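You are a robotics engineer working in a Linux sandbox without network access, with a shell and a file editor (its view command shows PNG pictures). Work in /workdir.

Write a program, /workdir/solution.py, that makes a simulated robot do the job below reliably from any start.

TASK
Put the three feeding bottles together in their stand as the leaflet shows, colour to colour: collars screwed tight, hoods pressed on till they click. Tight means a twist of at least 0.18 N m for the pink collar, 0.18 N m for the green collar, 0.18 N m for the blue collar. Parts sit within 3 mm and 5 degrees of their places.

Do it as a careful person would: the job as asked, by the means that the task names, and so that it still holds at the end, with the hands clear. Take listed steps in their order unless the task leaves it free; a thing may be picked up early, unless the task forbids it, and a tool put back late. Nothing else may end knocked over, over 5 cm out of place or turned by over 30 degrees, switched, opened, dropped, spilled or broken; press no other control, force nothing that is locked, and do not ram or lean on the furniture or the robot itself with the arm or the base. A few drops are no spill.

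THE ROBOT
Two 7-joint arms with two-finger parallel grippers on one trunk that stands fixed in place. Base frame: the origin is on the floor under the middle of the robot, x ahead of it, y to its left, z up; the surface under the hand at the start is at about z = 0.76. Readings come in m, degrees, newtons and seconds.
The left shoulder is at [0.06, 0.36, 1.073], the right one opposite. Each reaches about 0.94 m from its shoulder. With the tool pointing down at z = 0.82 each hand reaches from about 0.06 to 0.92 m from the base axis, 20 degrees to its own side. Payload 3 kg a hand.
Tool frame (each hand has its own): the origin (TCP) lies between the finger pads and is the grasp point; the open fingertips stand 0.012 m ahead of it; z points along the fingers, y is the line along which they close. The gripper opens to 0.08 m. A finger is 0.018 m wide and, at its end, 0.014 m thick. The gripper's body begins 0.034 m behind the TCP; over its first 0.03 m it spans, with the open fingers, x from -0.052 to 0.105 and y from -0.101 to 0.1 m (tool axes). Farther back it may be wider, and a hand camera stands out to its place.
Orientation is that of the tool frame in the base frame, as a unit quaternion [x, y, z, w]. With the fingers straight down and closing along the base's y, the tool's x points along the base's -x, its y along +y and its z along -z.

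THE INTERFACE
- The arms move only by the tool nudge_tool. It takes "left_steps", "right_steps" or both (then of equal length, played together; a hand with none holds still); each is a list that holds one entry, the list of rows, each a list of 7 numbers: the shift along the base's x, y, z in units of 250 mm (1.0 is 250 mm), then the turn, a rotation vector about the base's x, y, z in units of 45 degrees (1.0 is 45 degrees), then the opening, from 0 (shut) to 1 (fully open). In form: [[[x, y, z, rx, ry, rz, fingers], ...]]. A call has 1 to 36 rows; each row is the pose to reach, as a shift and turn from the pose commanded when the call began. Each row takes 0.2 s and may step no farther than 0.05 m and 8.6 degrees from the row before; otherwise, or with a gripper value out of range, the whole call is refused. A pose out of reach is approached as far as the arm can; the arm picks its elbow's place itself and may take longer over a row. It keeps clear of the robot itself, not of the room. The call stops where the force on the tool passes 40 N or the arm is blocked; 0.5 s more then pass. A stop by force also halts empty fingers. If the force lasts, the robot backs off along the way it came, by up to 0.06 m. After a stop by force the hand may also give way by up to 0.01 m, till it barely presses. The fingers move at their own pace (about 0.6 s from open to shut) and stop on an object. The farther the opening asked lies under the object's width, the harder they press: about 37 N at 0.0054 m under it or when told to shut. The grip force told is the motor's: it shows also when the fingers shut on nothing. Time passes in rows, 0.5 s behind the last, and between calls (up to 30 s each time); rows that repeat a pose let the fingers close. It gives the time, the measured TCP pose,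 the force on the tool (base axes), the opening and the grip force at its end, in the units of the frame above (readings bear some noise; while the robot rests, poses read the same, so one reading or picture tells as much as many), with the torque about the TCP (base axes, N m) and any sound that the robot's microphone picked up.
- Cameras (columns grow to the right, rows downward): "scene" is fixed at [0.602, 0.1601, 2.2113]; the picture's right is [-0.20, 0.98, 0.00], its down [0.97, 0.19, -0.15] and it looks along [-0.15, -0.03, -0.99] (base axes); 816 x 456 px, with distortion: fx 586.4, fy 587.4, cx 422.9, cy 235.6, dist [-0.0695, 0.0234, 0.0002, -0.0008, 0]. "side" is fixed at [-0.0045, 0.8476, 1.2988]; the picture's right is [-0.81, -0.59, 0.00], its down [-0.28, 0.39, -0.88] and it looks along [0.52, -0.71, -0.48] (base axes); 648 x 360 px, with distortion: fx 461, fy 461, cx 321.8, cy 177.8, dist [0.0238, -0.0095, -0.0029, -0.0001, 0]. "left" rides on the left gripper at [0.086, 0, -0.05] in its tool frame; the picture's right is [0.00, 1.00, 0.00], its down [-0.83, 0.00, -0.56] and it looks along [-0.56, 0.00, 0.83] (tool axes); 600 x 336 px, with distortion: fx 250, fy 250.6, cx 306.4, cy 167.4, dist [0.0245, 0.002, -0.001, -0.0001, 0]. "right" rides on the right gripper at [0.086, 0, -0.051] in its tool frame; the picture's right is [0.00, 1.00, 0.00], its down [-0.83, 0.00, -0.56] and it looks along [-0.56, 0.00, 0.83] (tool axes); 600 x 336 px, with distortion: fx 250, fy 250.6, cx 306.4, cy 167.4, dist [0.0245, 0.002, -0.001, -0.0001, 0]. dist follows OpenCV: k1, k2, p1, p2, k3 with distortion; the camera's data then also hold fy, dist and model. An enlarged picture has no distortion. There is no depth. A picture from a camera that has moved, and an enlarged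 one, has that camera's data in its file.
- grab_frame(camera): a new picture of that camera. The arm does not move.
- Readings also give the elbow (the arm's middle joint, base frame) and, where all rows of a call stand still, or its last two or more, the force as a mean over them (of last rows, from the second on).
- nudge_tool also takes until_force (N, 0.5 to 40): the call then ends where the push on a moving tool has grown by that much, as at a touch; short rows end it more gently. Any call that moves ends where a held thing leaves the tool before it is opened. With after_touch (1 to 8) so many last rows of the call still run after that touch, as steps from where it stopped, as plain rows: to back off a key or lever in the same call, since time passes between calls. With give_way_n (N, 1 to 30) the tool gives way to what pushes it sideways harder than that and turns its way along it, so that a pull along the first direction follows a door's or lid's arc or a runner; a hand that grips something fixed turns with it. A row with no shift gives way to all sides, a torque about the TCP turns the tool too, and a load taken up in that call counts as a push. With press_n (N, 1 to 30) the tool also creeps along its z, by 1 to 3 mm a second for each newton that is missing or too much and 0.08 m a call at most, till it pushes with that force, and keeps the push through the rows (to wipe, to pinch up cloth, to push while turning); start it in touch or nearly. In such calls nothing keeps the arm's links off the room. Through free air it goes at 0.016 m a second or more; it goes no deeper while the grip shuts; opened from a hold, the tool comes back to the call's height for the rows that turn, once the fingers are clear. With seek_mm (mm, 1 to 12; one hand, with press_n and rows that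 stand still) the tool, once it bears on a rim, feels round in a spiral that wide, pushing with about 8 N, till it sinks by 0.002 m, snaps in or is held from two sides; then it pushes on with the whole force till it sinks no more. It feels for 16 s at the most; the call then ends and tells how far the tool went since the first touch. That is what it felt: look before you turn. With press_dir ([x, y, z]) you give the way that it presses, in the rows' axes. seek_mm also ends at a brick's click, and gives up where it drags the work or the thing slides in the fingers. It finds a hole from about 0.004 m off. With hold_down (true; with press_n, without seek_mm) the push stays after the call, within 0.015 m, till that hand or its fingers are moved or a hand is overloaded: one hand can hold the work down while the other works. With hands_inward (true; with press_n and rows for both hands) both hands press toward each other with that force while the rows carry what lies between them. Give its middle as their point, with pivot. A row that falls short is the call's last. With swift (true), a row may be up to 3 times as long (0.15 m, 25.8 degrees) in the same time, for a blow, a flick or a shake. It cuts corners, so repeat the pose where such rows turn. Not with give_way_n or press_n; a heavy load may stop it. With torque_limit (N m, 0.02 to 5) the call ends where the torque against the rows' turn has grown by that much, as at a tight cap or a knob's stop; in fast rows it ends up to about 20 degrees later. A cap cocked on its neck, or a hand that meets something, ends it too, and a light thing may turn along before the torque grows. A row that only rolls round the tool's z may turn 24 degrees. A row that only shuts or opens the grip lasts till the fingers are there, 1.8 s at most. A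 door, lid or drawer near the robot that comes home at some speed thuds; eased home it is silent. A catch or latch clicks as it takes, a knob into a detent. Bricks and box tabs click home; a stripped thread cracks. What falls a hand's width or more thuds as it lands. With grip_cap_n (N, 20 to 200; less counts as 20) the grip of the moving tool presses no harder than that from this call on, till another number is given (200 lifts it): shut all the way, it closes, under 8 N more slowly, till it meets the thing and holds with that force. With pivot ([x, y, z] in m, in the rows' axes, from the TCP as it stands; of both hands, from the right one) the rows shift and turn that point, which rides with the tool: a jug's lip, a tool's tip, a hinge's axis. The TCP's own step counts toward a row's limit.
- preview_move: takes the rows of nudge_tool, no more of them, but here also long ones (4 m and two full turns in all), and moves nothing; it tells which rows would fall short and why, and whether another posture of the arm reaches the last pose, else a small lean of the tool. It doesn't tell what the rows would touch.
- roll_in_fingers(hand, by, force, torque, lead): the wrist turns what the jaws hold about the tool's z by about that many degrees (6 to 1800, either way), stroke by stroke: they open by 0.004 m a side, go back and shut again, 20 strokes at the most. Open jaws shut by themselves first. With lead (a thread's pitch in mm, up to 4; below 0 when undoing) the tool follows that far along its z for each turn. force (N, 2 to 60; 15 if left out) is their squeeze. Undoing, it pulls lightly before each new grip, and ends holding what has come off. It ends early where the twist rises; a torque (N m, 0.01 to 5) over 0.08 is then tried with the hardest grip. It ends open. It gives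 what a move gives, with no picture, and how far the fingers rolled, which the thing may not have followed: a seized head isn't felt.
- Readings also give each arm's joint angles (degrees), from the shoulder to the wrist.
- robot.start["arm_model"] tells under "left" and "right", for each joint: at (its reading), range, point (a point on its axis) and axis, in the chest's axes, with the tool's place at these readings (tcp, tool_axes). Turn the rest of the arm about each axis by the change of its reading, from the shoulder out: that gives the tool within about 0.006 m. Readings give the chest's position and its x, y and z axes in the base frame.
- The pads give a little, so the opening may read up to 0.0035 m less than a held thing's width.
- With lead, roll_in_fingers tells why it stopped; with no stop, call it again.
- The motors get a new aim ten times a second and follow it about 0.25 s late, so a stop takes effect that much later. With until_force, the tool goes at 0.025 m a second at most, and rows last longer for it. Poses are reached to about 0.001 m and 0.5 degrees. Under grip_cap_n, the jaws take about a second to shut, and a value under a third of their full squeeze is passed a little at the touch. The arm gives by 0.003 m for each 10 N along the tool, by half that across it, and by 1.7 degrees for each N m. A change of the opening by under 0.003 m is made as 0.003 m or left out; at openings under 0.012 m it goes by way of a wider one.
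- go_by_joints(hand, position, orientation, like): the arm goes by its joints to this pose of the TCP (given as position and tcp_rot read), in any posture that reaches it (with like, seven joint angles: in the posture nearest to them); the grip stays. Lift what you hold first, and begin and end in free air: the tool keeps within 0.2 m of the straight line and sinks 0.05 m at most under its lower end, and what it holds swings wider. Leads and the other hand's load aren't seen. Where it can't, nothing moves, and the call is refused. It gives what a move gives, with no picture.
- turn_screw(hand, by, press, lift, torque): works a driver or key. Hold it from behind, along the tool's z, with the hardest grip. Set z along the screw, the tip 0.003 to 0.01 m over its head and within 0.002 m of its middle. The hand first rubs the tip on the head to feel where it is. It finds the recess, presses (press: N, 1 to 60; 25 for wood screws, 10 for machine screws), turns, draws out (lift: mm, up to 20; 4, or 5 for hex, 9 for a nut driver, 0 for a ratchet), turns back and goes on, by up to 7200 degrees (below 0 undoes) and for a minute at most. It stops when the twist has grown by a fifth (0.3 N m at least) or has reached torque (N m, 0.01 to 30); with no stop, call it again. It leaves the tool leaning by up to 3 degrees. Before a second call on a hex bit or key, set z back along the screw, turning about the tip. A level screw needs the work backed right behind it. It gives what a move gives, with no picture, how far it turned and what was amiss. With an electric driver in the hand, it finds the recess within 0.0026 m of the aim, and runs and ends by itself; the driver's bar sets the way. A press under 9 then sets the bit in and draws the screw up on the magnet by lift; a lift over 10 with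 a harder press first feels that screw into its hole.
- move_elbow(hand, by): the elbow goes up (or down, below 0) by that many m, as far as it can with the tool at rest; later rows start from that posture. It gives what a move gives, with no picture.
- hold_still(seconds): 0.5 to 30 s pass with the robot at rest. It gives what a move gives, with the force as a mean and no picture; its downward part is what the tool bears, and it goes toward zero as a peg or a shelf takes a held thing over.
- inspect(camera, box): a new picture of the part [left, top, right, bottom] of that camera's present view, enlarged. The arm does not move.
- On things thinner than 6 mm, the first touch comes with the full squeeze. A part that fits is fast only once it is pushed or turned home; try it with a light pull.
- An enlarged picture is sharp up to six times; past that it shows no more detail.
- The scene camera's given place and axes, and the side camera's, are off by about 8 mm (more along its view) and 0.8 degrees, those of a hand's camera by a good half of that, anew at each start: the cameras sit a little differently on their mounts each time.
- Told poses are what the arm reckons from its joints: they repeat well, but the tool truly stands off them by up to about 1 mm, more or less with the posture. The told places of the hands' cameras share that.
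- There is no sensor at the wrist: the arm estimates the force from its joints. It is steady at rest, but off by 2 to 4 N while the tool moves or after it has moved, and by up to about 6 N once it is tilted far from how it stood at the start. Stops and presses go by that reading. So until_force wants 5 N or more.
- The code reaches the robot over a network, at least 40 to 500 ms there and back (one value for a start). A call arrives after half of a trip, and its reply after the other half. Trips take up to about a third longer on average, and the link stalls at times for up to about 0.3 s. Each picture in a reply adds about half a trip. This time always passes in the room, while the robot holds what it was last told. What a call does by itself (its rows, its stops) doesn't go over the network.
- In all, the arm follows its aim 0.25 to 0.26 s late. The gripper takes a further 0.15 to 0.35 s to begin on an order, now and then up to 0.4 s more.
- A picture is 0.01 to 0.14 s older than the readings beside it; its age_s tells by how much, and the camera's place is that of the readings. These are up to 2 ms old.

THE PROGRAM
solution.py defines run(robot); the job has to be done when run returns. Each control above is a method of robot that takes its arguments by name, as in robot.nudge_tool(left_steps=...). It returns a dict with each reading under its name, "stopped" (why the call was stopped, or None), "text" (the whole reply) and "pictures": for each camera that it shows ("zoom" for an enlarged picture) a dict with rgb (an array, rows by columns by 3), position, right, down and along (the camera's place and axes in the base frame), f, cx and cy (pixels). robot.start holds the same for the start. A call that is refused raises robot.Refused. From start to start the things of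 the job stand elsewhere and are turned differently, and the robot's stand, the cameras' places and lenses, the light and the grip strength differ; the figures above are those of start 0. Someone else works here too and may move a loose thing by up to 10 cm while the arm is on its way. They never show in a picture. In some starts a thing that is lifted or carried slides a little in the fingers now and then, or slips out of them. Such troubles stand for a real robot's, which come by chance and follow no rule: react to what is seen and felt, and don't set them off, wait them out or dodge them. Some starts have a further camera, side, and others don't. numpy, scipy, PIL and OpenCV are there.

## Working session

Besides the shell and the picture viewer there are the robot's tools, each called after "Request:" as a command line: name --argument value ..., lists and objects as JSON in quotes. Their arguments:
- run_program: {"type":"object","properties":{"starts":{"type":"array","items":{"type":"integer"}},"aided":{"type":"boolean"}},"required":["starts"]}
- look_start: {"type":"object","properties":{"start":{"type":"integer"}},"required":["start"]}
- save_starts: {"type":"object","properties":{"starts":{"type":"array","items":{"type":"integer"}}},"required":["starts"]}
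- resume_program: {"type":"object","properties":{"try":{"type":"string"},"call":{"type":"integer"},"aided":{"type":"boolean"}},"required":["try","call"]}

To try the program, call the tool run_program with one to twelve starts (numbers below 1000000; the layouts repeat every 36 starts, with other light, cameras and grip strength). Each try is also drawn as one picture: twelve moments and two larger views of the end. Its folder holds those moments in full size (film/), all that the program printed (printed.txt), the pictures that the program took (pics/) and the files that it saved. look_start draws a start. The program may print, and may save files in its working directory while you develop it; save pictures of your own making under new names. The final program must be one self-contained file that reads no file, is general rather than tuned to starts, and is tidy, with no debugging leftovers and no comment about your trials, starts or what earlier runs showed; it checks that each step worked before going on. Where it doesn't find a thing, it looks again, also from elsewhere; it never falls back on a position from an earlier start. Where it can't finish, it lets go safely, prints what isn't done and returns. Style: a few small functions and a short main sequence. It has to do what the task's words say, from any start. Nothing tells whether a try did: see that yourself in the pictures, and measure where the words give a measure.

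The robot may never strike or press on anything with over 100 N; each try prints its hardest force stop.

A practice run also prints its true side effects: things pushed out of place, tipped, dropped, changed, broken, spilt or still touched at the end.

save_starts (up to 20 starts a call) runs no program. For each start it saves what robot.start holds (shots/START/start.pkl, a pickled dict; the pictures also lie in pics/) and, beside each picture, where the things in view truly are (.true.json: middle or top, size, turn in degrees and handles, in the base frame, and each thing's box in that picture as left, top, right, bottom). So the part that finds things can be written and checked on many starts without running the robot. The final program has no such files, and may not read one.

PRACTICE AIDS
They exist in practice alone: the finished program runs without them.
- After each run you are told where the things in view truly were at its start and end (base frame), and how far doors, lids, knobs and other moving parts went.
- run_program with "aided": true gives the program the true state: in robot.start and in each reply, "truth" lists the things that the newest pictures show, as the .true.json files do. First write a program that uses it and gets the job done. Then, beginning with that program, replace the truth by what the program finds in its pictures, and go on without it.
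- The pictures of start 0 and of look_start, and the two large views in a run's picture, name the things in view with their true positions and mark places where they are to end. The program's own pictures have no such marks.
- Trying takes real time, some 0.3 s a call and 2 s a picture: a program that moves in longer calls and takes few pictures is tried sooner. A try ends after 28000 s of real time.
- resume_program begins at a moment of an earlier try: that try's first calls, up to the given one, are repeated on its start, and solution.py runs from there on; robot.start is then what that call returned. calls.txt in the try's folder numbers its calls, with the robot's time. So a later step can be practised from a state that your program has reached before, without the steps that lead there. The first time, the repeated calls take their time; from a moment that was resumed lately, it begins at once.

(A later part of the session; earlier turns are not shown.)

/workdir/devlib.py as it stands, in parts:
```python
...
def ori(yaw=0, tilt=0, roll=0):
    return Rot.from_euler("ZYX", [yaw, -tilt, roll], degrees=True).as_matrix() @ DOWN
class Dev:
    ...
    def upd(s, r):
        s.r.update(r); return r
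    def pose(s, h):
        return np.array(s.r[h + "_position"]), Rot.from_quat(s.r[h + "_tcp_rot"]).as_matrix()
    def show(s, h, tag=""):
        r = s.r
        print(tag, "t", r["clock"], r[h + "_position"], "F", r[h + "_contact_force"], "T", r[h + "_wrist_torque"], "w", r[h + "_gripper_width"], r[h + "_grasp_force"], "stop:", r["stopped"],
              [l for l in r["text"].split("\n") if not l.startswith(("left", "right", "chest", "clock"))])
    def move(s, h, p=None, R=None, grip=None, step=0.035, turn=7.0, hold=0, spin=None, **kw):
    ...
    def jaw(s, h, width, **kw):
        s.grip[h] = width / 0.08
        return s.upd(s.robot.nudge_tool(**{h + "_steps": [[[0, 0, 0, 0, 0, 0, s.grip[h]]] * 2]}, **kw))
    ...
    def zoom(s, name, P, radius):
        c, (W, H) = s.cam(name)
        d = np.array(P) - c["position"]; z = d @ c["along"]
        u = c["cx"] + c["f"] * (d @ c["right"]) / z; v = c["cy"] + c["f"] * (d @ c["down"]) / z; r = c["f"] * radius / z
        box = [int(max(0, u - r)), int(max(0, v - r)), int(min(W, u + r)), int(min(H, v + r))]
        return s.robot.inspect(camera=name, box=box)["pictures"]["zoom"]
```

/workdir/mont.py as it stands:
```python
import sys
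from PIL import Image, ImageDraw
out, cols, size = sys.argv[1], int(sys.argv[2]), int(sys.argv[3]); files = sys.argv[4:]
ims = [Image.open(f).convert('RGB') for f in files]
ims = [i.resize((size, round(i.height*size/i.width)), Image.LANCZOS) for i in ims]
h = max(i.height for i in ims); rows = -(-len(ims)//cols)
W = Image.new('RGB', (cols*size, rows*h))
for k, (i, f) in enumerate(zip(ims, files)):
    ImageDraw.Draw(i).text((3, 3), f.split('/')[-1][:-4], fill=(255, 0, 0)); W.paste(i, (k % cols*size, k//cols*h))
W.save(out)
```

Request:
resume_program --try "007_start0" --call 45 --aided true

```text
start 0: the program ran to its end; ended at 104 s after 23 calls; force stops 0; side effects: wh fb collar pink is still touched; picture: runs/008_start0/film.png
truly, at the start (base frame, m): bottle stand middle [0.559, 0.127, 0.776], turned -82.0 degrees; pink feeding bottle middle [0.473, 0.332, 0.817], turned 20.0 degrees; vent tube middle [0.515, 0.51, 0.775], turned -39.0 degrees; teat middle [0.42, -0.057, 0.782], turned 159.0 degrees; green feeding bottle middle [0.429, 0.214, 0.817], turned -25.0 degrees; vent tube middle [0.34, 0.366, 0.768], turned -126.0 degrees; teat middle [0.386, -0.186, 0.782], turned 40.0 degrees; blue feeding bottle middle [0.418, 0.554, 0.817], turned 87.0 degrees; vent tube middle [0.581, 0.341, 0.771], turned 146.0 degrees; teat middle [0.517, -0.048, 0.782], turned 172.0 degrees; pink collar middle [0.703, -0.19, 0.769], turned 179.0 degrees; pink hood middle [0.401, -0.301, 0.785], turned 138.0 degrees; green collar middle [0.494, -0.148, 0.769], turned -9.0 degrees; green hood middle [0.656, -0.273, 0.785], turned 33.0 degrees; blue collar middle [0.407, 0.092, 0.769], turned -75.0 degrees; blue hood middle [0.578, -0.136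, 0.785], turned -48.0 degrees
truly, at the end (base frame, m): bottle stand middle [0.559, 0.127, 0.776], turned -82.0 degrees; pink feeding bottle middle [0.547, 0.213, 0.827], turned 0.0 degrees; vent tube middle [0.516, 0.509, 0.775], turned -37.0 degrees; teat middle [0.42, -0.057, 0.782], turned 159.0 degrees; green feeding bottle middle [0.429, 0.215, 0.817], turned -24.0 degrees; vent tube middle [0.34, 0.366, 0.768], turned -126.0 degrees; teat middle [0.386, -0.186, 0.782], turned 40.0 degrees; blue feeding bottle middle [0.418, 0.554, 0.817], turned 87.0 degrees; vent tube middle [0.547, 0.212, 0.836], turned 39.0 degrees; teat middle [0.547, 0.214, 0.904], turned 103.0 degrees; pink collar middle [0.547, 0.214, 0.888], turned -15.0 degrees; pink hood middle [0.401, -0.301, 0.785], turned 138.0 degrees; green collar middle [0.494, -0.148, 0.769], turned -9.0 degrees; green hood middle [0.656, -0.273, 0.785], turned 33.0 degrees; blue collar middle [0.407, 0.092, 0.769], turned -75.0 degrees; blue hood middle [0.578, -0.136, 0.785], turned -48.0 degrees
 t 73.8 [0.7028, -0.1899, 0.7831] F [-0.2, -0.7, 0.5] T [0.08, -0.13, -0.01] w 0.072 0.0 stop: None []
grip t 75.3 [0.7028, -0.1901, 0.783] F [-0.2, -0.7, 0.4] T [0.08, -0.14, -0.01] w 0.0507 37.3 stop: None []
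[27.7, 48.6, 34.9, 68.0, -27.3, 71.1, -88.2]
down t 84.5 [0.5471, 0.2124, 0.9131] F [1.2, 0.2, 0.6] T [-0.08, 0.01, -0.09] w 0.0456 36.1 stop: stopped in row 3 (right hand): the force on the tool changed by as much as was asked; the commanded pose now lies on the row's line, as far along as the tool got ["stopped in row 3 (right hand): the force on the tool changed by as much as was asked; the commanded pose now lies on the row's line, as far along as the tool got"]
press t 86.4 [0.5467, 0.2129, 0.9124] F [-0.2, -3.3, 13.0] T [0.21, 0.2, -0.04] w 0.0454 36.4 stop: None []
turn t 88.5 [0.5466, 0.2137, 0.9125] F [-0.3, -2.4, 11.1] T [0.26, 0.14, 0.15] w 0.0454 36.4 stop: None []
[('pink feeding bottle', [0.546, 0.213, 0.828], 15.0), ('pink collar', [0.547, 0.212, 0.898], -165.0)]
turn t 90.6 [0.5471, 0.214, 0.9133] F [-1.1, -0.8, 12.4] T [0.12, 0.02, 0.13] w 0.0454 36.4 stop: None []
[('pink feeding bottle', [0.547, 0.213, 0.828], 10.0), ('pink collar', [0.547, 0.212, 0.899], 165.0)]
turn t 93.0 [0.5477, 0.2129, 0.9036] F [0.3, -2.9, 10.9] T [0.0, -0.09, 0.0] w 0.0454 37.0 stop: None []
[('pink feeding bottle', [0.546, 0.211, 0.827], 0.0), ('pink collar', [0.546, 0.211, 0.889], 135.0)]
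turn t 95.1 [0.5483, 0.2122, 0.9031] F [0.3, -2.6, 12.8] T [-0.03, 0.02, 0.14] w 0.0454 37.0 stop: None []
[('pink feeding bottle', [0.546, 0.211, 0.827], 0.0), ('pink collar', [0.545, 0.211, 0.889], 105.0)]
turn t 97.2 [0.5484, 0.2119, 0.9029] F [2.2, -2.6, 10.7] T [-0.01, 0.09, 0.16] w 0.0454 36.1 stop: None []
[('pink feeding bottle', [0.545, 0.212, 0.827], -1.0), ('pink collar', [0.545, 0.212, 0.889], 75.0)]
turn t 99.5 [0.5486, 0.2112, 0.9024] F [1.9, -4.0, 12.8] T [-0.23, 0.09, 0.08] w 0.0454 36.7 stop: None []
[('pink feeding bottle', [0.546, 0.212, 0.827], 0.0), ('pink collar', [0.546, 0.213, 0.888], 45.0)]
turn t 101.6 [0.5486, 0.2112, 0.9023] F [-0.9, -5.7, 14.1] T [-0.48, -0.06, 0.0] w 0.0454 36.2 stop: None []
[('pink feeding bottle', [0.547, 0.213, 0.827], 0.0), ('pink collar', [0.547, 0.214, 0.888], 15.0)]
turn t 103.7 [0.5473, 0.2107, 0.9024] F [0.7, -5.0, 11.7] T [-0.24, 0.05, 0.07] w 0.0454 36.3 stop: None []
[('pink feeding bottle', [0.547, 0.213, 0.827], 0.0), ('pink collar', [0.547, 0.214, 0.888], -15.0)]
[81.0, 60.1, -51.2, 69.9, 46.0, 70.2, 120.1]
```

```bash
cd /workdir; python3 mont.py v/a.png 3 600 runs/008_start0/pics/0[0-9][0-9]_zoom.png; cat runs/008_start0/calls.txt | tail -22 | tr '\n' ';'
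```

```text
47 70.0 s nudge_tool;48 73.8 s nudge_tool;49 75.3 s nudge_tool;50 77.2 s nudge_tool;51 80.8 s nudge_tool;52 81.0 s inspect;53 81.3 s inspect;54 83.2 s nudge_tool;55 84.5 s nudge_tool;56 84.7 s inspect;57 86.4 s nudge_tool;58 88.5 s nudge_tool;59 90.6 s nudge_tool;60 90.8 s inspect;61 93.0 s nudge_tool;62 95.1 s nudge_tool;63 97.2 s nudge_tool;64 97.3 s inspect;65 99.5 s nudge_tool;66 101.6 s nudge_tool;67 103.7 s nudge_tool;68 103.9 s inspect;
```

View /workdir/v/a.png

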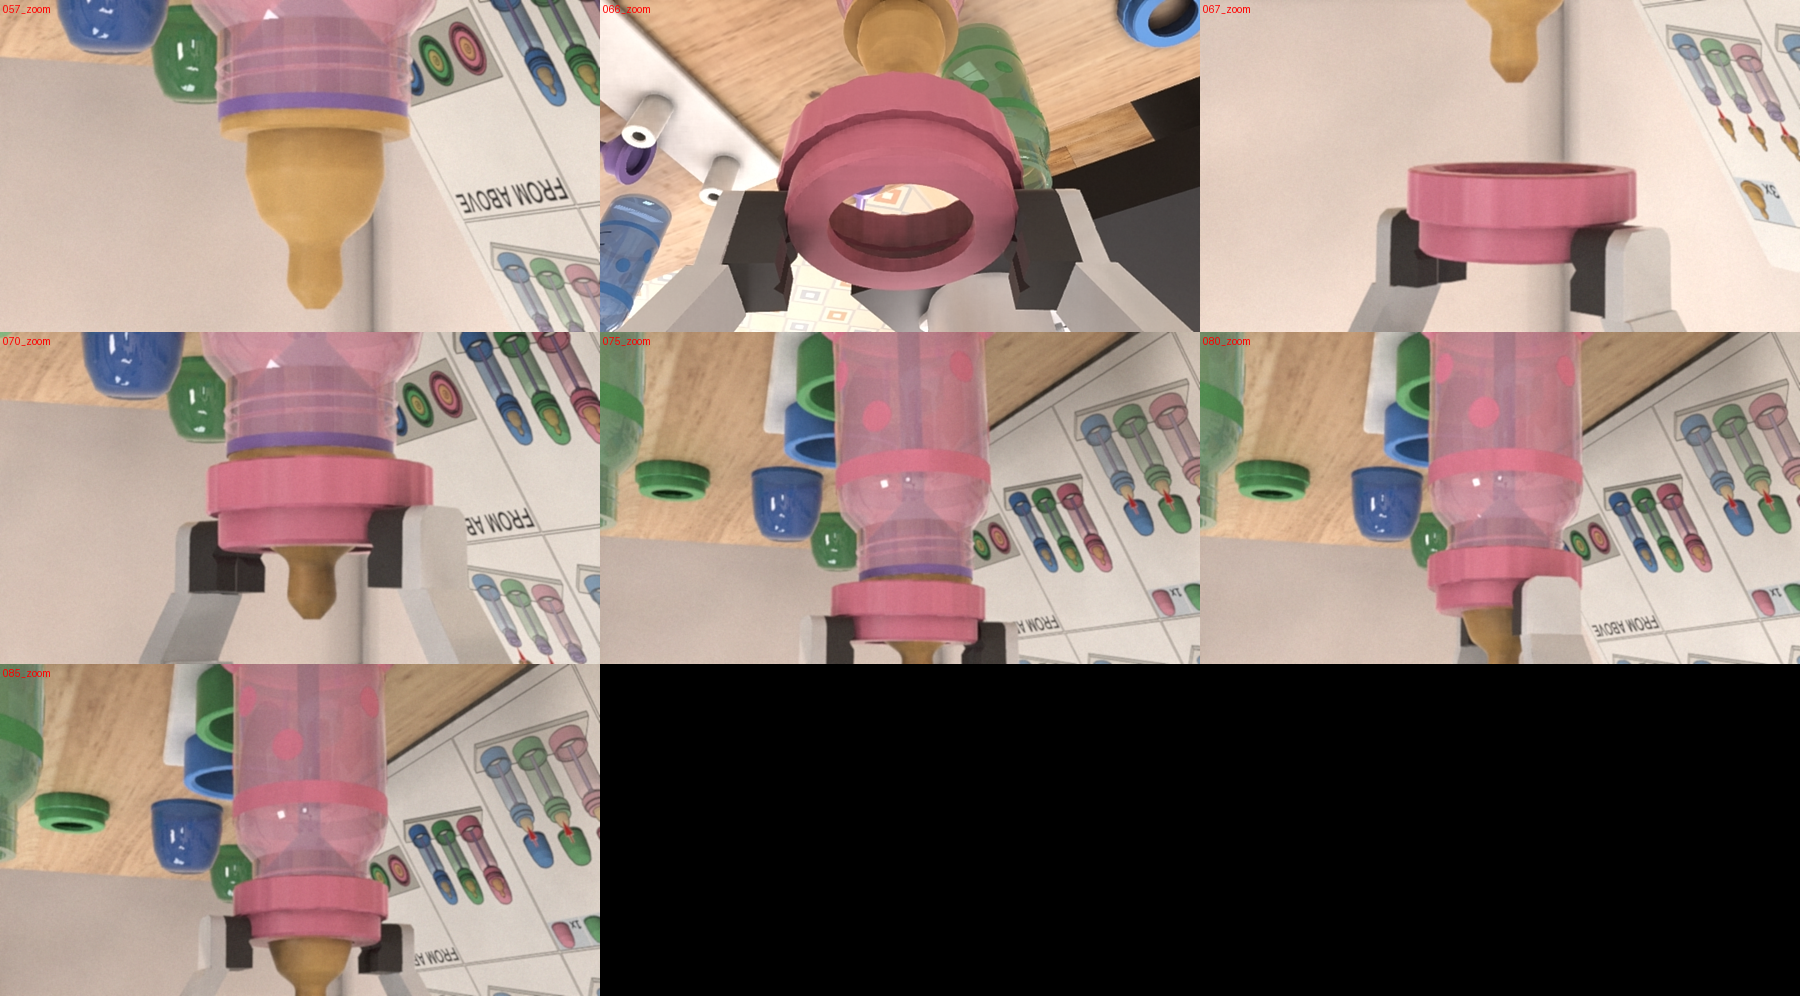

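```bash
cd /workdir
cat > exp.py <<'EOF'
def run(robot):
    d = Dev(robot)
    d.upd(robot.hold_still(seconds=0.5))
    T = np.array([0.547, 0.2122])
    def tr(r): print("     ",[ (t['centre'],t['yaw'],t['tilt']) for t in r['truth'] if ('pink' in t['name'] and 'hood' not in t['name']) or 'stand' in t['name']])
    for stroke in range(3):
        z = d.pose("right")[0][2]
        d.jaw("right", 0.062)
        d.move("right", [*T, z+0.002], spin=180, turn=8); d.move("right", [*T, z+0.002], ori(120)); d.show("right","back"); print(d.r["right_joint angles"])
        d.jaw("right", 0, grip_cap_n=200); d.show("right", "grip")
        for k in range(4):
            r = d.upd(robot.nudge_tool(right_steps=[[[0,0,0,0,0,-i*5/45,0] for i in range(1,10)]+[[0,0,0,0,0,-45/45,0]]*2], press_n=15)); d.show("right", "turn")
            tr(r)
    d.zoom("left", [*T, 0.88], 0.04)
    print(d.r["right_joint angles"])
EOF
cat devlib.py exp.py > solution.py
```

```text
(no output)
```

Request:
resume_program --try "008_start0" --call 68 --aided true

```text
start 0: the program ran to its end; ended at 172 s after 26 calls; force stops 0; side effects: wh fb collar pink is still touched; picture: runs/009_start0/film.png
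truly, at the start (base frame, m): bottle stand middle [0.559, 0.127, 0.776], turned -82.0 degrees; pink feeding bottle middle [0.473, 0.332, 0.817], turned 20.0 degrees; vent tube middle [0.515, 0.51, 0.775], turned -39.0 degrees; teat middle [0.42, -0.057, 0.782], turned 159.0 degrees; green feeding bottle middle [0.429, 0.214, 0.817], turned -25.0 degrees; vent tube middle [0.34, 0.366, 0.768], turned -126.0 degrees; teat middle [0.386, -0.186, 0.782], turned 40.0 degrees; blue feeding bottle middle [0.418, 0.554, 0.817], turned 87.0 degrees; vent tube middle [0.581, 0.341, 0.771], turned 146.0 degrees; teat middle [0.517, -0.048, 0.782], turned 172.0 degrees; pink collar middle [0.703, -0.19, 0.769], turned 179.0 degrees; pink hood middle [0.401, -0.301, 0.785], turned 138.0 degrees; green collar middle [0.494, -0.148, 0.769], turned -9.0 degrees; green hood middle [0.656, -0.273, 0.785], turned 33.0 degrees; blue collar middle [0.407, 0.092, 0.769], turned -75.0 degrees; blue hood middle [0.578, -0.136, 0.785], turned -48.0 degrees
truly, at the end (base frame, m): bottle stand middle [0.559, 0.127, 0.776], turned -82.0 degrees; pink feeding bottle middle [0.547, 0.213, 0.827], turned -76.0 degrees; vent tube middle [0.516, 0.509, 0.775], turned -37.0 degrees; teat middle [0.42, -0.057, 0.782], turned 159.0 degrees; green feeding bottle middle [0.429, 0.215, 0.817], turned -24.0 degrees; vent tube middle [0.34, 0.366, 0.768], turned -126.0 degrees; teat middle [0.386, -0.186, 0.782], turned 40.0 degrees; blue feeding bottle middle [0.418, 0.554, 0.817], turned 87.0 degrees; vent tube middle [0.546, 0.212, 0.836], turned -37.0 degrees; teat middle [0.547, 0.213, 0.903], turned 26.0 degrees; pink collar middle [0.547, 0.213, 0.883], turned 166.0 degrees; pink hood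 middle [0.401, -0.301, 0.785], turned 138.0 degrees; green collar middle [0.494, -0.148, 0.769], turned -9.0 degrees; green hood middle [0.656, -0.273, 0.785], turned 33.0 degrees; blue collar middle [0.407, 0.092, 0.769], turned -75.0 degrees; blue hood middle [0.578, -0.136, 0.785], turned -48.0 degrees
14] F [-1.3, -6.1, 14.2] T [-0.09, 0.07, 0.13] w 0.0456 36.9 stop: None []
      [([0.559, 0.127, 0.776], -82.0, 0), ([0.547, 0.213, 0.827], -2.0, 1), ([0.547, 0.213, 0.886], 165.0, 1)]
back t 136.1 [0.5463, 0.2119, 0.9032] F [-1.0, 0.4, 0.1] T [-0.06, -0.21, 0.02] w 0.0616 0.0 stop: None []
[61.2, 48.6, -17.0, 71.8, 14.7, 61.8, -77.5]
grip t 137.9 [0.547, 0.2116, 0.9031] F [1.3, -1.0, -0.4] T [0.0, 0.0, 0.05] w 0.0456 37.6 stop: None []
turn t 140.8 [0.5475, 0.2124, 0.9025] F [-1.3, -3.8, 14.6] T [0.06, 0.21, 0.11] w 0.0456 37.1 stop: None []
      [([0.559, 0.127, 0.776], -82.0, 0), ([0.547, 0.212, 0.827], -4.0, 0), ([0.547, 0.213, 0.885], 120.0, 0)]
turn t 143.7 [0.5485, 0.2122, 0.9019] F [-2.4, -4.0, 14.3] T [-0.26, -0.21, 0.11] w 0.0456 37.4 stop: None []
      [([0.559, 0.127, 0.776], -82.0, 0), ([0.547, 0.212, 0.827], -4.0, 0), ([0.548, 0.213, 0.885], 75.0, 0)]
turn t 146.6 [0.5478, 0.212, 0.9016] F [2.1, -4.1, 13.0] T [-0.11, 0.17, -0.06] w 0.0456 37.2 stop: None []
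      [([0.559, 0.127, 0.776], -82.0, 0), ([0.547, 0.212, 0.827], -5.0, 0), ([0.547, 0.212, 0.884], 30.0, 0)]
turn t 149.5 [0.5481, 0.2122, 0.9009] F [-2.8, -4.8, 16.9] T [-0.12, 0.0, -0.04] w 0.0456 36.9 stop: None []
      [([0.559, 0.127, 0.776], -82.0, 0), ([0.547, 0.212, 0.827], -5.0, 0), ([0.547, 0.213, 0.884], -15.0, 0)]
back t 157.7 [0.5464, 0.2124, 0.9021] F [0.7, -1.0, 0.6] T [0.09, 0.03, 0.02] w 0.0616 0.1 stop: None []
[56.7, 47.7, -10.3, 72.4, 9.0, 60.5, -74.8]
grip t 159.7 [0.5465, 0.2123, 0.9021] F [0.5, -0.9, 0.8] T [0.08, 0.03, 0.01] w 0.0456 36.6 stop: None []
turn t 162.6 [0.5484, 0.2132, 0.9013] F [0.0, -2.8, 15.5] T [0.1, -0.04, -0.02] w 0.0456 36.2 stop: None []
      [([0.559, 0.127, 0.776], -82.0, 0), ([0.547, 0.212, 0.827], -6.0, 0), ([0.547, 0.213, 0.883], -59.0, 0)]
turn t 165.4 [0.5481, 0.2126, 0.9008] F [-0.1, -1.9, 14.0] T [-0.06, 0.02, 0.04] w 0.0456 36.9 stop: None []
      [([0.559, 0.127, 0.776], -82.0, 0), ([0.547, 0.212, 0.827], -9.0, 0), ([0.547, 0.212, 0.883], -104.0, 0)]
turn t 168.4 [0.5476, 0.2116, 0.9002] F [-0.8, -3.4, 14.3] T [-0.4, 0.07, 0.05] w 0.0456 36.8 stop: None []
      [([0.559, 0.127, 0.776], -82.0, 0), ([0.546, 0.212, 0.827], -31.0, 0), ([0.546, 0.212, 0.883], -149.0, 0)]
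turn t 171.2 [0.548, 0.2118, 0.9001] F [-1.9, -3.8, 15.4] T [-0.17, -0.07, 0.18] w 0.0456 37.1 stop: None []
      [([0.559, 0.127, 0.776], -82.0, 0), ([0.547, 0.213, 0.827], -76.0, 0), ([0.547, 0.213, 0.883], 166.0, 0)]
[72.2, 53.7, -34.8, 70.3, 30.1, 65.1, 96.0]
```

```bash
cd /workdir
tail -1 runs/009_start0/calls.txt
cat > exp.py <<'EOF'
def run(robot):
    d = Dev(robot)
    d.upd(robot.hold_still(seconds=0.5))
    T = np.array([0.547, 0.2122])
    def rel(r):
        t={t['name']:t for t in r['truth']}
        return t['pink feeding bottle']['yaw'], (t['pink collar']['yaw']-t['pink feeding bottle']['yaw']+180)%360-180, t['bottle stand']['yaw']
    def tz(tag,n=6):
        v=[]
        for i in range(n):
            r=d.upd(robot.hold_still(seconds=0.5)); v.append(r["right_wrist_torque"][2])
        print(tag, "Tz", v, round(np.mean(v),3), "F", r["right_contact_force"], rel(r))
    tz("start")
    z = d.pose("right")[0][2]
    d.jaw("right", 0.062)
    d.move("right", [*T, z+0.003], spin=150, turn=8); d.move("right", [*T, z+0.003], ori(90))
    tz("free after ccw")
    d.move("right", spin=-5, turn=2); tz("free after cw")
    d.move("right", [*T, z+0.002]); d.jaw("right", 0, grip_cap_n=200); tz("grip")
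    for press in (10, 20, 30):
        d.upd(robot.nudge_tool(right_steps=[[[0,0,0,0,0,0,0]]*8], press_n=press, hold_down=True)); tz("pressed %d"%press)
        r=d.upd(robot.nudge_tool(right_steps=[[[0,0,0,0,0,-i*2/45,0] for i in range(1,11)]], press_n=press, hold_down=True)); tz("turned %d"%press)
    for lim in (0.1,0.15,0.2,0.3):
        r=d.upd(robot.nudge_tool(right_steps=[[[0,0,0,0,0,i*1/45,0] for i in range(1,3)]], press_n=30, hold_down=True)); tz("eased",3)
        r=d.upd(robot.nudge_tool(right_steps=[[[0,0,0,0,0,-i*1.5/45,0] for i in range(1,13)]], press_n=30, hold_down=True, torque_limit=lim)); print(lim, r["stopped"]); tz("lim",3)
EOF
cat devlib.py exp.py > solution.py
```

```text
94 171.4 s inspect
```

Request:
resume_program --try "009_start0" --call 94 --aided true

```text
start 0: the program ran to its end; ended at 309 s after 105 calls; force stops 0; side effects: wh fb collar pink is still touched; picture: runs/010_start0/film.png
truly, at the start (base frame, m): bottle stand middle [0.559, 0.127, 0.776], turned -82.0 degrees; pink feeding bottle middle [0.473, 0.332, 0.817], turned 20.0 degrees; vent tube middle [0.515, 0.51, 0.775], turned -39.0 degrees; teat middle [0.42, -0.057, 0.782], turned 159.0 degrees; green feeding bottle middle [0.429, 0.214, 0.817], turned -25.0 degrees; vent tube middle [0.34, 0.366, 0.768], turned -126.0 degrees; teat middle [0.386, -0.186, 0.782], turned 40.0 degrees; blue feeding bottle middle [0.418, 0.554, 0.817], turned 87.0 degrees; vent tube middle [0.581, 0.341, 0.771], turned 146.0 degrees; teat middle [0.517, -0.048, 0.782], turned 172.0 degrees; pink collar middle [0.703, -0.19, 0.769], turned 179.0 degrees; pink hood middle [0.401, -0.301, 0.785], turned 138.0 degrees; green collar middle [0.494, -0.148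, 0.769], turned -9.0 degrees; green hood middle [0.656, -0.273, 0.785], turned 33.0 degrees; blue collar middle [0.407, 0.092, 0.769], turned -75.0 degrees; blue hood middle [0.578, -0.136, 0.785], turned -48.0 degrees
truly, at the end (base frame, m): bottle stand middle [0.56, 0.128, 0.776], turned -82.0 degrees; pink feeding bottle middle [0.551, 0.215, 0.829], turned -121.0 degrees; vent tube middle [0.516, 0.509, 0.775], turned -37.0 degrees; teat middle [0.42, -0.057, 0.782], turned 159.0 degrees; green feeding bottle middle [0.429, 0.215, 0.817], turned -24.0 degrees; vent tube middle [0.34, 0.366, 0.768], turned -126.0 degrees; teat middle [0.386, -0.186, 0.782], turned 40.0 degrees; blue feeding bottle middle [0.418, 0.554, 0.817], turned 87.0 degrees; vent tube middle [0.552, 0.215, 0.838], turned -84.0 degrees; teat middle [0.557, 0.218, 0.905], turned -21.0 degrees; pink collar middle [0.556, 0.217, 0.884], turned 104.0 degrees; pink hood middle [0.401, -0.301, 0.785], turned 138.0 degrees; green collar middle [0.494, -0.148, 0.769], turned -9.0 degrees; green hood middle [0.656, -0.273, 0.785], turned 33.0 degrees; blue collar middle [0.407, 0.092, 0.769], turned -75.0 degrees; blue hood middle [0.578, -0.136, 0.785], turned -48.0 degrees
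start Tz [0.14, 0.13, 0.14, 0.13, 0.13, 0.13] 0.133 F [-1.6, -4.2, 14.6] (-76.0, -118.0, -82.0)
free after ccw Tz [0.02, 0.02, 0.01, 0.02, 0.02, 0.02] 0.018 F [0.5, -1.3, 0.4] (-74.0, -118.0, -82.0)
free after cw Tz [0.05, 0.05, 0.05, 0.06, 0.06, 0.06] 0.055 F [-2.8, -1.5, 1.0] (-74.0, -118.0, -82.0)
grip Tz [0.03, 0.02, 0.03, 0.04, 0.03, 0.03] 0.03 F [-1.4, -2.0, 0.7] (-75.0, -118.0, -82.0)
pressed 10 Tz [0.06, 0.06, 0.06, 0.07, 0.06, 0.07] 0.063 F [-1.9, -3.0, 9.3] (-75.0, -118.0, -82.0)
turned 10 Tz [0.02, 0.02, 0.02, 0.01, 0.01, 0.01] 0.015 F [-0.7, -1.7, 9.8] (-95.0, -118.0, -82.0)
pressed 20 Tz [0.03, 0.02, 0.03, 0.02, 0.02, 0.02] 0.023 F [-2.6, -3.7, 19.7] (-95.0, -118.0, -82.0)
turned 20 Tz [0.16, 0.15, 0.16, 0.16, 0.15, 0.14] 0.153 F [-0.3, -2.1, 18.3] (-108.0, -125.0, -82.0)
pressed 30 Tz [0.17, 0.16, 0.16, 0.16, 0.16, 0.15] 0.16 F [-1.3, -7.3, 30.7] (-108.0, -125.0, -82.0)
turned 30 Tz [0.24, 0.22, 0.19, 0.18, 0.18, 0.17] 0.197 F [-1.6, -6.2, 30.7] (-119.0, -134.0, -82.0)
eased Tz [0.05, 0.07, 0.08] 0.067 F [-2.1, -6.8, 30.5] (-117.0, -134.0, -82.0)
0.1 stopped in row 2 (right hand): the torque grew by the amount asked; the commanded pose is now the measured one
lim Tz [0.14, 0.13, 0.13] 0.133 F [-2.2, -1.5, 5.3] (-117.0, -134.0, -82.0)
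eased Tz [0.05, 0.05, 0.07] 0.057 F [-4.3, -7.5, 28.7] (-116.0, -133.0, -82.0)
0.15 stopped in row 2 (right hand): the torque grew by the amount asked; the commanded pose is now the measured one
lim Tz [-0.09, -0.09, -0.08] -0.087 F [-2.0, -0.3, 3.5] (-116.0, -134.0, -82.0)
eased Tz [-0.02, -0.01, 0.01] -0.007 F [-4.9, -7.1, 28.3] (-114.0, -134.0, -82.0)
0.2 stopped in row 3 (right hand): the torque grew by the amount asked; the commanded pose is now the measured one
lim Tz [0.15, 0.15, 0.15] 0.15 F [-0.7, -2.7, 4.8] (-115.0, -134.0, -82.0)
eased Tz [0.14, 0.14, 0.15] 0.143 F [-3.6, -6.6, 27.9] (-114.0, -133.0, -82.0)
0.3 stopped in row 7 (right hand): the torque grew by the amount asked; the commanded pose is now the measured one
lim Tz [0.15, 0.15, 0.15] 0.15 F [-2.5, -2.9, 5.7] (-121.0, -135.0, -82.0)
```

```bash
cd /workdir
cat > exp.py <<'EOF'
def run(robot):
    d = Dev(robot)
    d.upd(robot.hold_still(seconds=0.5))
    T = np.array([0.547, 0.2122])
    def rel(r):
        t={t['name']:t for t in r['truth']}
        return t['pink feeding bottle']['yaw'], (t['pink collar']['yaw']-t['pink feeding bottle']['yaw']+180)%360-180
    def tz(tag):
        r=d.upd(robot.hold_still(seconds=0.5))
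        print(tag, "Tz", r["right_wrist_torque"][2], r["left_wrist_torque"][2], rel(r), [l for l in r["text"].split("\n") if not l.startswith(("left", "right", "chest", "clock"))])
    d.move("left", [0.45,0.45,1.1], ori(-60,70), grip=1)
    d.move("right", [*T, 1.0]); d.move("right", [0.48,0.0,1.15], ori(30)); d.move("right", [0.48,0.0,1.15], ori(100))
    R=ori(-70,90); Q=np.array([0.48,0,1.055])
    d.move("left", Q-0.1*R[:,2], R); d.move("left", Q, R, step=0.015, hold=1); d.show("left")
    d.jaw("left",0,grip_cap_n=200); d.show("left")
    d.zoom("side", Q+[0,0,0.05], 0.15)
    tz("0")
    for k in range(26):
        r=d.upd(robot.nudge_tool(right_steps=[[[0,0,0,0,0,-i*2/45,0] for i in range(1,4)]]))
        if 'rack' in r['text'] or r['stopped']: print(r['text'].split("\n")[-2:])
        tz(str(6*k+6))
EOF
cat devlib.py exp.py > solution.py
```

```text
(no output)
```

Request:
resume_program --try "009_start0" --call 94 --aided true

```text
start 0: the program crashed; ended at 189 s after 8 calls; force stops 0; side effects: wh fb bottle pink is still touched; wh fb collar pink is still touched; picture: runs/011_start0/film.png
truly, at the start (base frame, m): bottle stand middle [0.559, 0.127, 0.776], turned -82.0 degrees; pink feeding bottle middle [0.473, 0.332, 0.817], turned 20.0 degrees; vent tube middle [0.515, 0.51, 0.775], turned -39.0 degrees; teat middle [0.42, -0.057, 0.782], turned 159.0 degrees; green feeding bottle middle [0.429, 0.214, 0.817], turned -25.0 degrees; vent tube middle [0.34, 0.366, 0.768], turned -126.0 degrees; teat middle [0.386, -0.186, 0.782], turned 40.0 degrees; blue feeding bottle middle [0.418, 0.554, 0.817], turned 87.0 degrees; vent tube middle [0.581, 0.341, 0.771], turned 146.0 degrees; teat middle [0.517, -0.048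, 0.782], turned 172.0 degrees; pink collar middle [0.703, -0.19, 0.769], turned 179.0 degrees; pink hood middle [0.401, -0.301, 0.785], turned 138.0 degrees; green collar middle [0.494, -0.148, 0.769], turned -9.0 degrees; green hood middle [0.656, -0.273, 0.785], turned 33.0 degrees; blue collar middle [0.407, 0.092, 0.769], turned -75.0 degrees; blue hood middle [0.578, -0.136, 0.785], turned -48.0 degrees
truly, at the end (base frame, m): bottle stand middle [0.559, 0.127, 0.776], turned -82.0 degrees; pink feeding bottle middle [0.48, -0.001, 1.077], turned 84.0 degrees; vent tube middle [0.516, 0.509, 0.775], turned -37.0 degrees; teat middle [0.42, -0.057, 0.782], turned 159.0 degrees; green feeding bottle middle [0.429, 0.215, 0.817], turned -24.0 degrees; vent tube middle [0.34, 0.366, 0.768], turned -126.0 degrees; blue feeding bottle middle [0.418, 0.554, 0.817], turned 87.0 degrees; vent tube middle [0.481, -0.001, 1.086], turned 123.0 degrees; teat middle [0.48, -0.001, 1.153], turned -174.0 degrees; pink collar middle [0.48, -0.001, 1.133], turned -34.0 degrees; pink hood middle [0.401, -0.301, 0.785], turned 138.0 degrees; green collar middle [0.494, -0.148, 0.769], turned -9.0 degrees; green hood middle [0.656, -0.273, 0.785], turned 33.0 degrees; blue collar middle [0.407, 0.092, 0.769], turned -75.0 degrees; blue hood middle [0.578, -0.136, 0.785], turned -48.0 degrees; bottle leaflet middle [0.764, 0.1, 0.893], turned -90.0 degrees
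 t 187.1 [0.4805, 0.0005, 1.0551] F [-4.8, -0.8, -1.0] T [-0.67, 0.1, 0.63] w 0.08 0.0 stop: None []
 t 189.1 [0.4805, 0.0006, 1.0549] F [-2.6, -1.6, -1.4] T [-0.73, 0.01, 0.57] w 0.0526 36.8 stop: None []
Traceback (most recent call last):
  File "solution.py", line 63, in run
    d.zoom("side", Q+[0,0,0.05], 0.15)
    ~~~~~~^^^^^^^^^^^^^^^^^^^^^^^^^^^^
  File "solution.py", line 43, in zoom
    c, (W, H) = s.cam(name)
                ~~~~~^^^^^^
  File "solution.py", line 41, in cam
    c = s.robot.start["pictures"][name]; return c, c["rgb"].shape[1::-1]
        ~~~~~~~~~~~~~~~~~~~~~~~~~^^^^^^
KeyError: 'side'
```

```bash
cd /workdir; sed -i '/d.zoom("side"/d' exp.py; cat devlib.py exp.py > solution.py
```

```text
(no output)
```

Request:
resume_program --try "009_start0" --call 94 --aided true

```text
start 0: the program ran to its end; ended at 255 s after 61 calls; force stops 0; side effects: wh fb bottle pink is still touched; wh fb collar pink is still touched; picture: runs/012_start0/film.png
truly, at the start (base frame, m): bottle stand middle [0.559, 0.127, 0.776], turned -82.0 degrees; pink feeding bottle middle [0.473, 0.332, 0.817], turned 20.0 degrees; vent tube middle [0.515, 0.51, 0.775], turned -39.0 degrees; teat middle [0.42, -0.057, 0.782], turned 159.0 degrees; green feeding bottle middle [0.429, 0.214, 0.817], turned -25.0 degrees; vent tube middle [0.34, 0.366, 0.768], turned -126.0 degrees; teat middle [0.386, -0.186, 0.782], turned 40.0 degrees; blue feeding bottle middle [0.418, 0.554, 0.817], turned 87.0 degrees; vent tube middle [0.581, 0.341, 0.771], turned 146.0 degrees; teat middle [0.517, -0.048, 0.782], turned 172.0 degrees; pink collar middle [0.703, -0.19, 0.769], turned 179.0 degrees; pink hood middle [0.401, -0.301, 0.785],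 turned 138.0 degrees; green collar middle [0.494, -0.148, 0.769], turned -9.0 degrees; green hood middle [0.656, -0.273, 0.785], turned 33.0 degrees; blue collar middle [0.407, 0.092, 0.769], turned -75.0 degrees; blue hood middle [0.578, -0.136, 0.785], turned -48.0 degrees
truly, at the end (base frame, m): bottle stand middle [0.559, 0.127, 0.776], turned -82.0 degrees; pink feeding bottle middle [0.479, 0.0, 1.077], turned 81.0 degrees; vent tube middle [0.516, 0.509, 0.775], turned -37.0 degrees; teat middle [0.42, -0.057, 0.782], turned 159.0 degrees; green feeding bottle middle [0.429, 0.215, 0.817], turned -24.0 degrees; vent tube middle [0.34, 0.366, 0.768], turned -126.0 degrees; teat middle [0.386, -0.186, 0.782], turned 40.0 degrees; blue feeding bottle middle [0.418, 0.554, 0.817], turned 87.0 degrees; vent tube middle [0.48, 0.0, 1.086], turned 120.0 degrees; teat middle [0.479, 0.002, 1.153], turned -177.0 degrees; pink collar middle [0.479, 0.002, 1.133], turned -37.0 degrees; pink hood middle [0.401, -0.301, 0.785], turned 138.0 degrees; green collar middle [0.494, -0.148, 0.769], turned -9.0 degrees; green hood middle [0.656, -0.273, 0.785], turned 33.0 degrees; blue collar middle [0.407, 0.092, 0.769], turned -75.0 degrees; blue hood middle [0.578, -0.136, 0.785], turned -48.0 degrees
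 t 187.1 [0.4805, 0.0005, 1.0551] F [-4.8, -0.8, -1.0] T [-0.67, 0.1, 0.63] w 0.08 0.0 stop: None []
 t 189.1 [0.4805, 0.0006, 1.0549] F [-2.6, -1.6, -1.4] T [-0.73, 0.01, 0.57] w 0.0526 36.8 stop: None []
0 Tz 0.07 0.56 (84.0, -118.0) []
6 Tz 1.13 -0.55 (82.0, -118.0) []
12 Tz 0.95 -0.35 (83.0, -119.0) []
18 Tz 0.67 -0.12 (83.0, -118.0) []
24 Tz 0.5 0.12 (83.0, -118.0) []
30 Tz 0.65 -0.05 (83.0, -118.0) []
36 Tz 1.02 -0.5 (82.0, -118.0) []
42 Tz 0.8 -0.27 (83.0, -119.0) []
48 Tz 0.63 -0.03 (83.0, -118.0) []
54 Tz 0.45 0.17 (83.0, -118.0) []
60 Tz 0.58 0.06 (83.0, -118.0) []
66 Tz 1.21 -0.59 (82.0, -118.0) []
72 Tz 0.88 -0.37 (83.0, -119.0) []
78 Tz 0.62 -0.15 (83.0, -118.0) []
84 Tz 0.39 0.11 (83.0, -118.0) []
90 Tz 0.59 0.0 (83.0, -118.0) []
96 Tz 1.21 -0.58 (82.0, -118.0) []
102 Tz 0.91 -0.11 (82.0, -118.0) []
108 Tz 0.69 0.13 (83.0, -119.0) []
114 Tz 0.42 0.28 (83.0, -118.0) []
120 Tz 0.67 -0.01 (83.0, -119.0) []
126 Tz 1.15 -0.47 (82.0, -119.0) []
132 Tz 0.92 -0.27 (82.0, -119.0) []
138 Tz 0.79 -0.02 (82.0, -118.0) []
144 Tz 0.46 0.17 (82.0, -118.0) []
150 Tz 0.53 0.06 (82.0, -118.0) []
156 Tz 1.2 -0.66 (81.0, -118.0) []
```

```bash
cd /workdir; cut -c1-150 runs/012_start0/printed.txt | head -14
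```

```text
 t 187.1 [0.4805, 0.0005, 1.0551] F [-4.8, -0.8, -1.0] T [-0.67, 0.1, 0.63] w 0.08 0.0 stop: None []
 t 189.1 [0.4805, 0.0006, 1.0549] F [-2.6, -1.6, -1.4] T [-0.73, 0.01, 0.57] w 0.0526 36.8 stop: None []
0 Tz 0.07 0.56 (84.0, -118.0) []
6 Tz 1.13 -0.55 (82.0, -118.0) []
12 Tz 0.95 -0.35 (83.0, -119.0) []
18 Tz 0.67 -0.12 (83.0, -118.0) []
24 Tz 0.5 0.12 (83.0, -118.0) []
30 Tz 0.65 -0.05 (83.0, -118.0) []
36 Tz 1.02 -0.5 (82.0, -118.0) []
42 Tz 0.8 -0.27 (83.0, -119.0) []
48 Tz 0.63 -0.03 (83.0, -118.0) []
54 Tz 0.45 0.17 (83.0, -118.0) []
60 Tz 0.58 0.06 (83.0, -118.0) []
66 Tz 1.21 -0.59 (82.0, -118.0) []
```

```bash
cd /workdir; grep -n "16[25]\.[0-9] s" runs/009_start0/calls.txt
cat > exp.py <<'EOF'
def run(robot):
    d = Dev(robot)
    d.upd(robot.hold_still(seconds=0.5))
    T = np.array([0.547, 0.2122])
    def rel(r):
        t={t['name']:t for t in r['truth']}
        return t['pink feeding bottle']['yaw'], (t['pink collar']['yaw']-t['pink feeding bottle']['yaw']+180)%360-180
    def tz(tag,r):
        print(tag, "Tz", r["right_wrist_torque"][2], r["left_wrist_torque"][2], r["right_contact_force"][2], rel(r), [l for l in r["text"].split("\n") if not l.startswith(("left", "right", "chest", "clock"))])
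    d.move("left", [0.45,0.45,1.1], ori(-60,70), grip=1)
    d.move("right", [*T, 1.0]); d.move("right", [0.48,0.0,1.15], ori(100))
    R=ori(-70,90); Q=np.array([0.48,0,1.055])
    d.move("left", Q-0.1*R[:,2], R); d.move("left", Q, R, step=0.015, hold=1); d.show("left")
    tz("0",d.jaw("left",0,grip_cap_n=200))
    for k in range(30):
        kw = dict(press_n=12) if k>=22 else {}
        r=d.upd(robot.nudge_tool(right_steps=[[[0,0,0,0,0,-i*1/45,0] for i in range(1,7)]],**kw))
        tz(str(6*k+6),r)
EOF
cat devlib.py exp.py > solution.py
```

```text
90:90 162.6 s nudge_tool
91:91 165.4 s nudge_tool
```

Request:
resume_program --try "009_start0" --call 90 --aided true

```text
start 0: the program ran to its end; ended at 235 s after 37 calls; force stops 0; side effects: wh fb bottle pink is still touched; wh fb collar pink is still touched; picture: runs/013_start0/film.png
truly, at the start (base frame, m): bottle stand middle [0.559, 0.127, 0.776], turned -82.0 degrees; pink feeding bottle middle [0.473, 0.332, 0.817], turned 20.0 degrees; vent tube middle [0.515, 0.51, 0.775], turned -39.0 degrees; teat middle [0.42, -0.057, 0.782], turned 159.0 degrees; green feeding bottle middle [0.429, 0.214, 0.817], turned -25.0 degrees; vent tube middle [0.34, 0.366, 0.768], turned -126.0 degrees; teat middle [0.386, -0.186, 0.782], turned 40.0 degrees; blue feeding bottle middle [0.418, 0.554, 0.817], turned 87.0 degrees; vent tube middle [0.581, 0.341, 0.771], turned 146.0 degrees; teat middle [0.517, -0.048, 0.782], turned 172.0 degrees; pink collar middle [0.703, -0.19, 0.769], turned 179.0 degrees; pink hood middle [0.401, -0.301, 0.785], turned 138.0 degrees; green collar middle [0.494, -0.148, 0.769], turned -9.0 degrees; green hood middle [0.656, -0.273, 0.785],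 turned 33.0 degrees; blue collar middle [0.407, 0.092, 0.769], turned -75.0 degrees; blue hood middle [0.578, -0.136, 0.785], turned -48.0 degrees
truly, at the end (base frame, m): bottle stand middle [0.559, 0.127, 0.776], turned -82.0 degrees; pink feeding bottle middle [0.48, -0.001, 1.074], turned 5.0 degrees; vent tube middle [0.516, 0.509, 0.775], turned -37.0 degrees; teat middle [0.42, -0.057, 0.782], turned 159.0 degrees; green feeding bottle middle [0.429, 0.215, 0.817], turned -24.0 degrees; vent tube middle [0.34, 0.366, 0.768], turned -126.0 degrees; teat middle [0.386, -0.186, 0.782], turned 40.0 degrees; blue feeding bottle middle [0.418, 0.554, 0.817], turned 87.0 degrees; vent tube middle [0.48, -0.002, 1.083], turned 42.0 degrees; teat middle [0.48, 0.0, 1.15], turned 101.0 degrees; pink collar middle [0.48, -0.001, 1.129], turned -101.0 degrees; pink hood middle [0.401, -0.301, 0.785], turned 138.0 degrees; green collar middle [0.494, -0.148, 0.769], turned -9.0 degrees; green hood middle [0.656, -0.273, 0.785], turned 33.0 degrees; blue collar middle [0.407, 0.092, 0.769], turned -75.0 degrees; blue hood middle [0.578, -0.136, 0.785], turned -48.0 degrees
 t 175.9 [0.4799, 0.0012, 1.0555] F [-4.4, -3.6, -1.2] T [-0.57, 0.18, 0.59] w 0.08 0.0 stop: None []
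0 Tz 0.1 0.52 -0.5 (18.0, -52.0) []
6 Tz 0.89 -0.14 1.1 (16.0, -55.0) []
12 Tz 1.15 -0.33 -0.9 (11.0, -56.0) []
18 Tz 0.99 -0.22 0.0 (6.0, -57.0) []
24 Tz 0.98 -0.48 1.3 (6.0, -58.0) []
30 Tz 0.82 -0.32 0.0 (6.0, -59.0) []
36 Tz 0.57 -0.16 -1.7 (6.0, -59.0) []
42 Tz 0.3 0.1 0.0 (7.0, -59.0) []
48 Tz 0.63 -0.18 -0.6 (6.0, -59.0) []
54 Tz 1.04 -0.56 -0.1 (5.0, -59.0) []
60 Tz 0.93 -0.33 0.7 (4.0, -60.0) []
66 Tz 0.72 -0.07 -1.4 (4.0, -60.0) []
72 Tz 0.51 -0.02 -1.9 (4.0, -60.0) []
78 Tz 0.42 0.05 -0.2 (5.0, -60.0) []
84 Tz 1.02 -0.41 -0.4 (4.0, -61.0) []
90 Tz 0.85 -0.19 1.7 (4.0, -61.0) []
96 Tz 0.78 -0.23 -0.7 (4.0, -61.0) []
102 Tz 0.6 0.13 1.2 (4.0, -61.0) []
108 Tz 0.31 0.42 1.2 (5.0, -62.0) []
114 Tz 0.89 -0.24 0.6 (4.0, -62.0) []
120 Tz 0.94 -0.37 -0.4 (3.0, -62.0) []
126 Tz 0.86 -0.21 -0.3 (4.0, -62.0) []
132 Tz 0.66 -0.04 -0.9 (4.0, -62.0) []
138 Tz 0.15 0.44 11.6 (5.0, -69.0) []
144 Tz 0.12 0.52 10.6 (5.0, -75.0) []
150 Tz 0.08 0.55 11.1 (5.0, -81.0) []
156 Tz 0.09 0.59 12.2 (5.0, -87.0) []
162 Tz 0.13 0.54 11.7 (5.0, -93.0) []
168 Tz 0.07 0.52 10.8 (5.0, -99.0) []
174 Tz 0.07 0.48 12.2 (5.0, -105.0) []
180 Tz 0.44 0.17 13.3 (5.0, -106.0) []
```

```bash
cd /workdir; tail -1 runs/013_start0/calls.txt
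cat > exp.py <<'EOF'
def run(robot):
    d = Dev(robot)
    d.upd(robot.hold_still(seconds=0.5))
    def rel(r):
        t={t['name']:t for t in r['truth']}
        return t['pink feeding bottle']['yaw'], (t['pink collar']['yaw']-t['pink feeding bottle']['yaw']+180)%360-180, t['pink collar']['tilt'], t['pink feeding bottle']['tilt'],round(t['pink collar']['centre'][2]-t['pink feeding bottle']['centre'][2],3)
    def tz(tag,r):
        print(tag, "T", r["right_wrist_torque"], r["left_wrist_torque"][2], r["right_contact_force"], rel(r), [l for l in r["text"].split("\n") if not l.startswith(("left", "right", "chest", "clock"))])
    def turn(a,press):
        kw = dict(press_n=press) if press else {}
        tz("%d@%d"%(a,press), d.upd(robot.nudge_tool(right_steps=[[[0,0,0,0,0,-i*a/5/45,0] for i in range(1,6)]],**kw)))
    for a,p in [(3,12)]*3+[(3,20)]*6+[(3,30)]*10+[(-3,0)]*2+[(-3,5)]*4+[(-3,20)]*3: turn(a,p)
EOF
cat devlib.py exp.py > solution.py
```

```text
127 234.8 s nudge_tool
```

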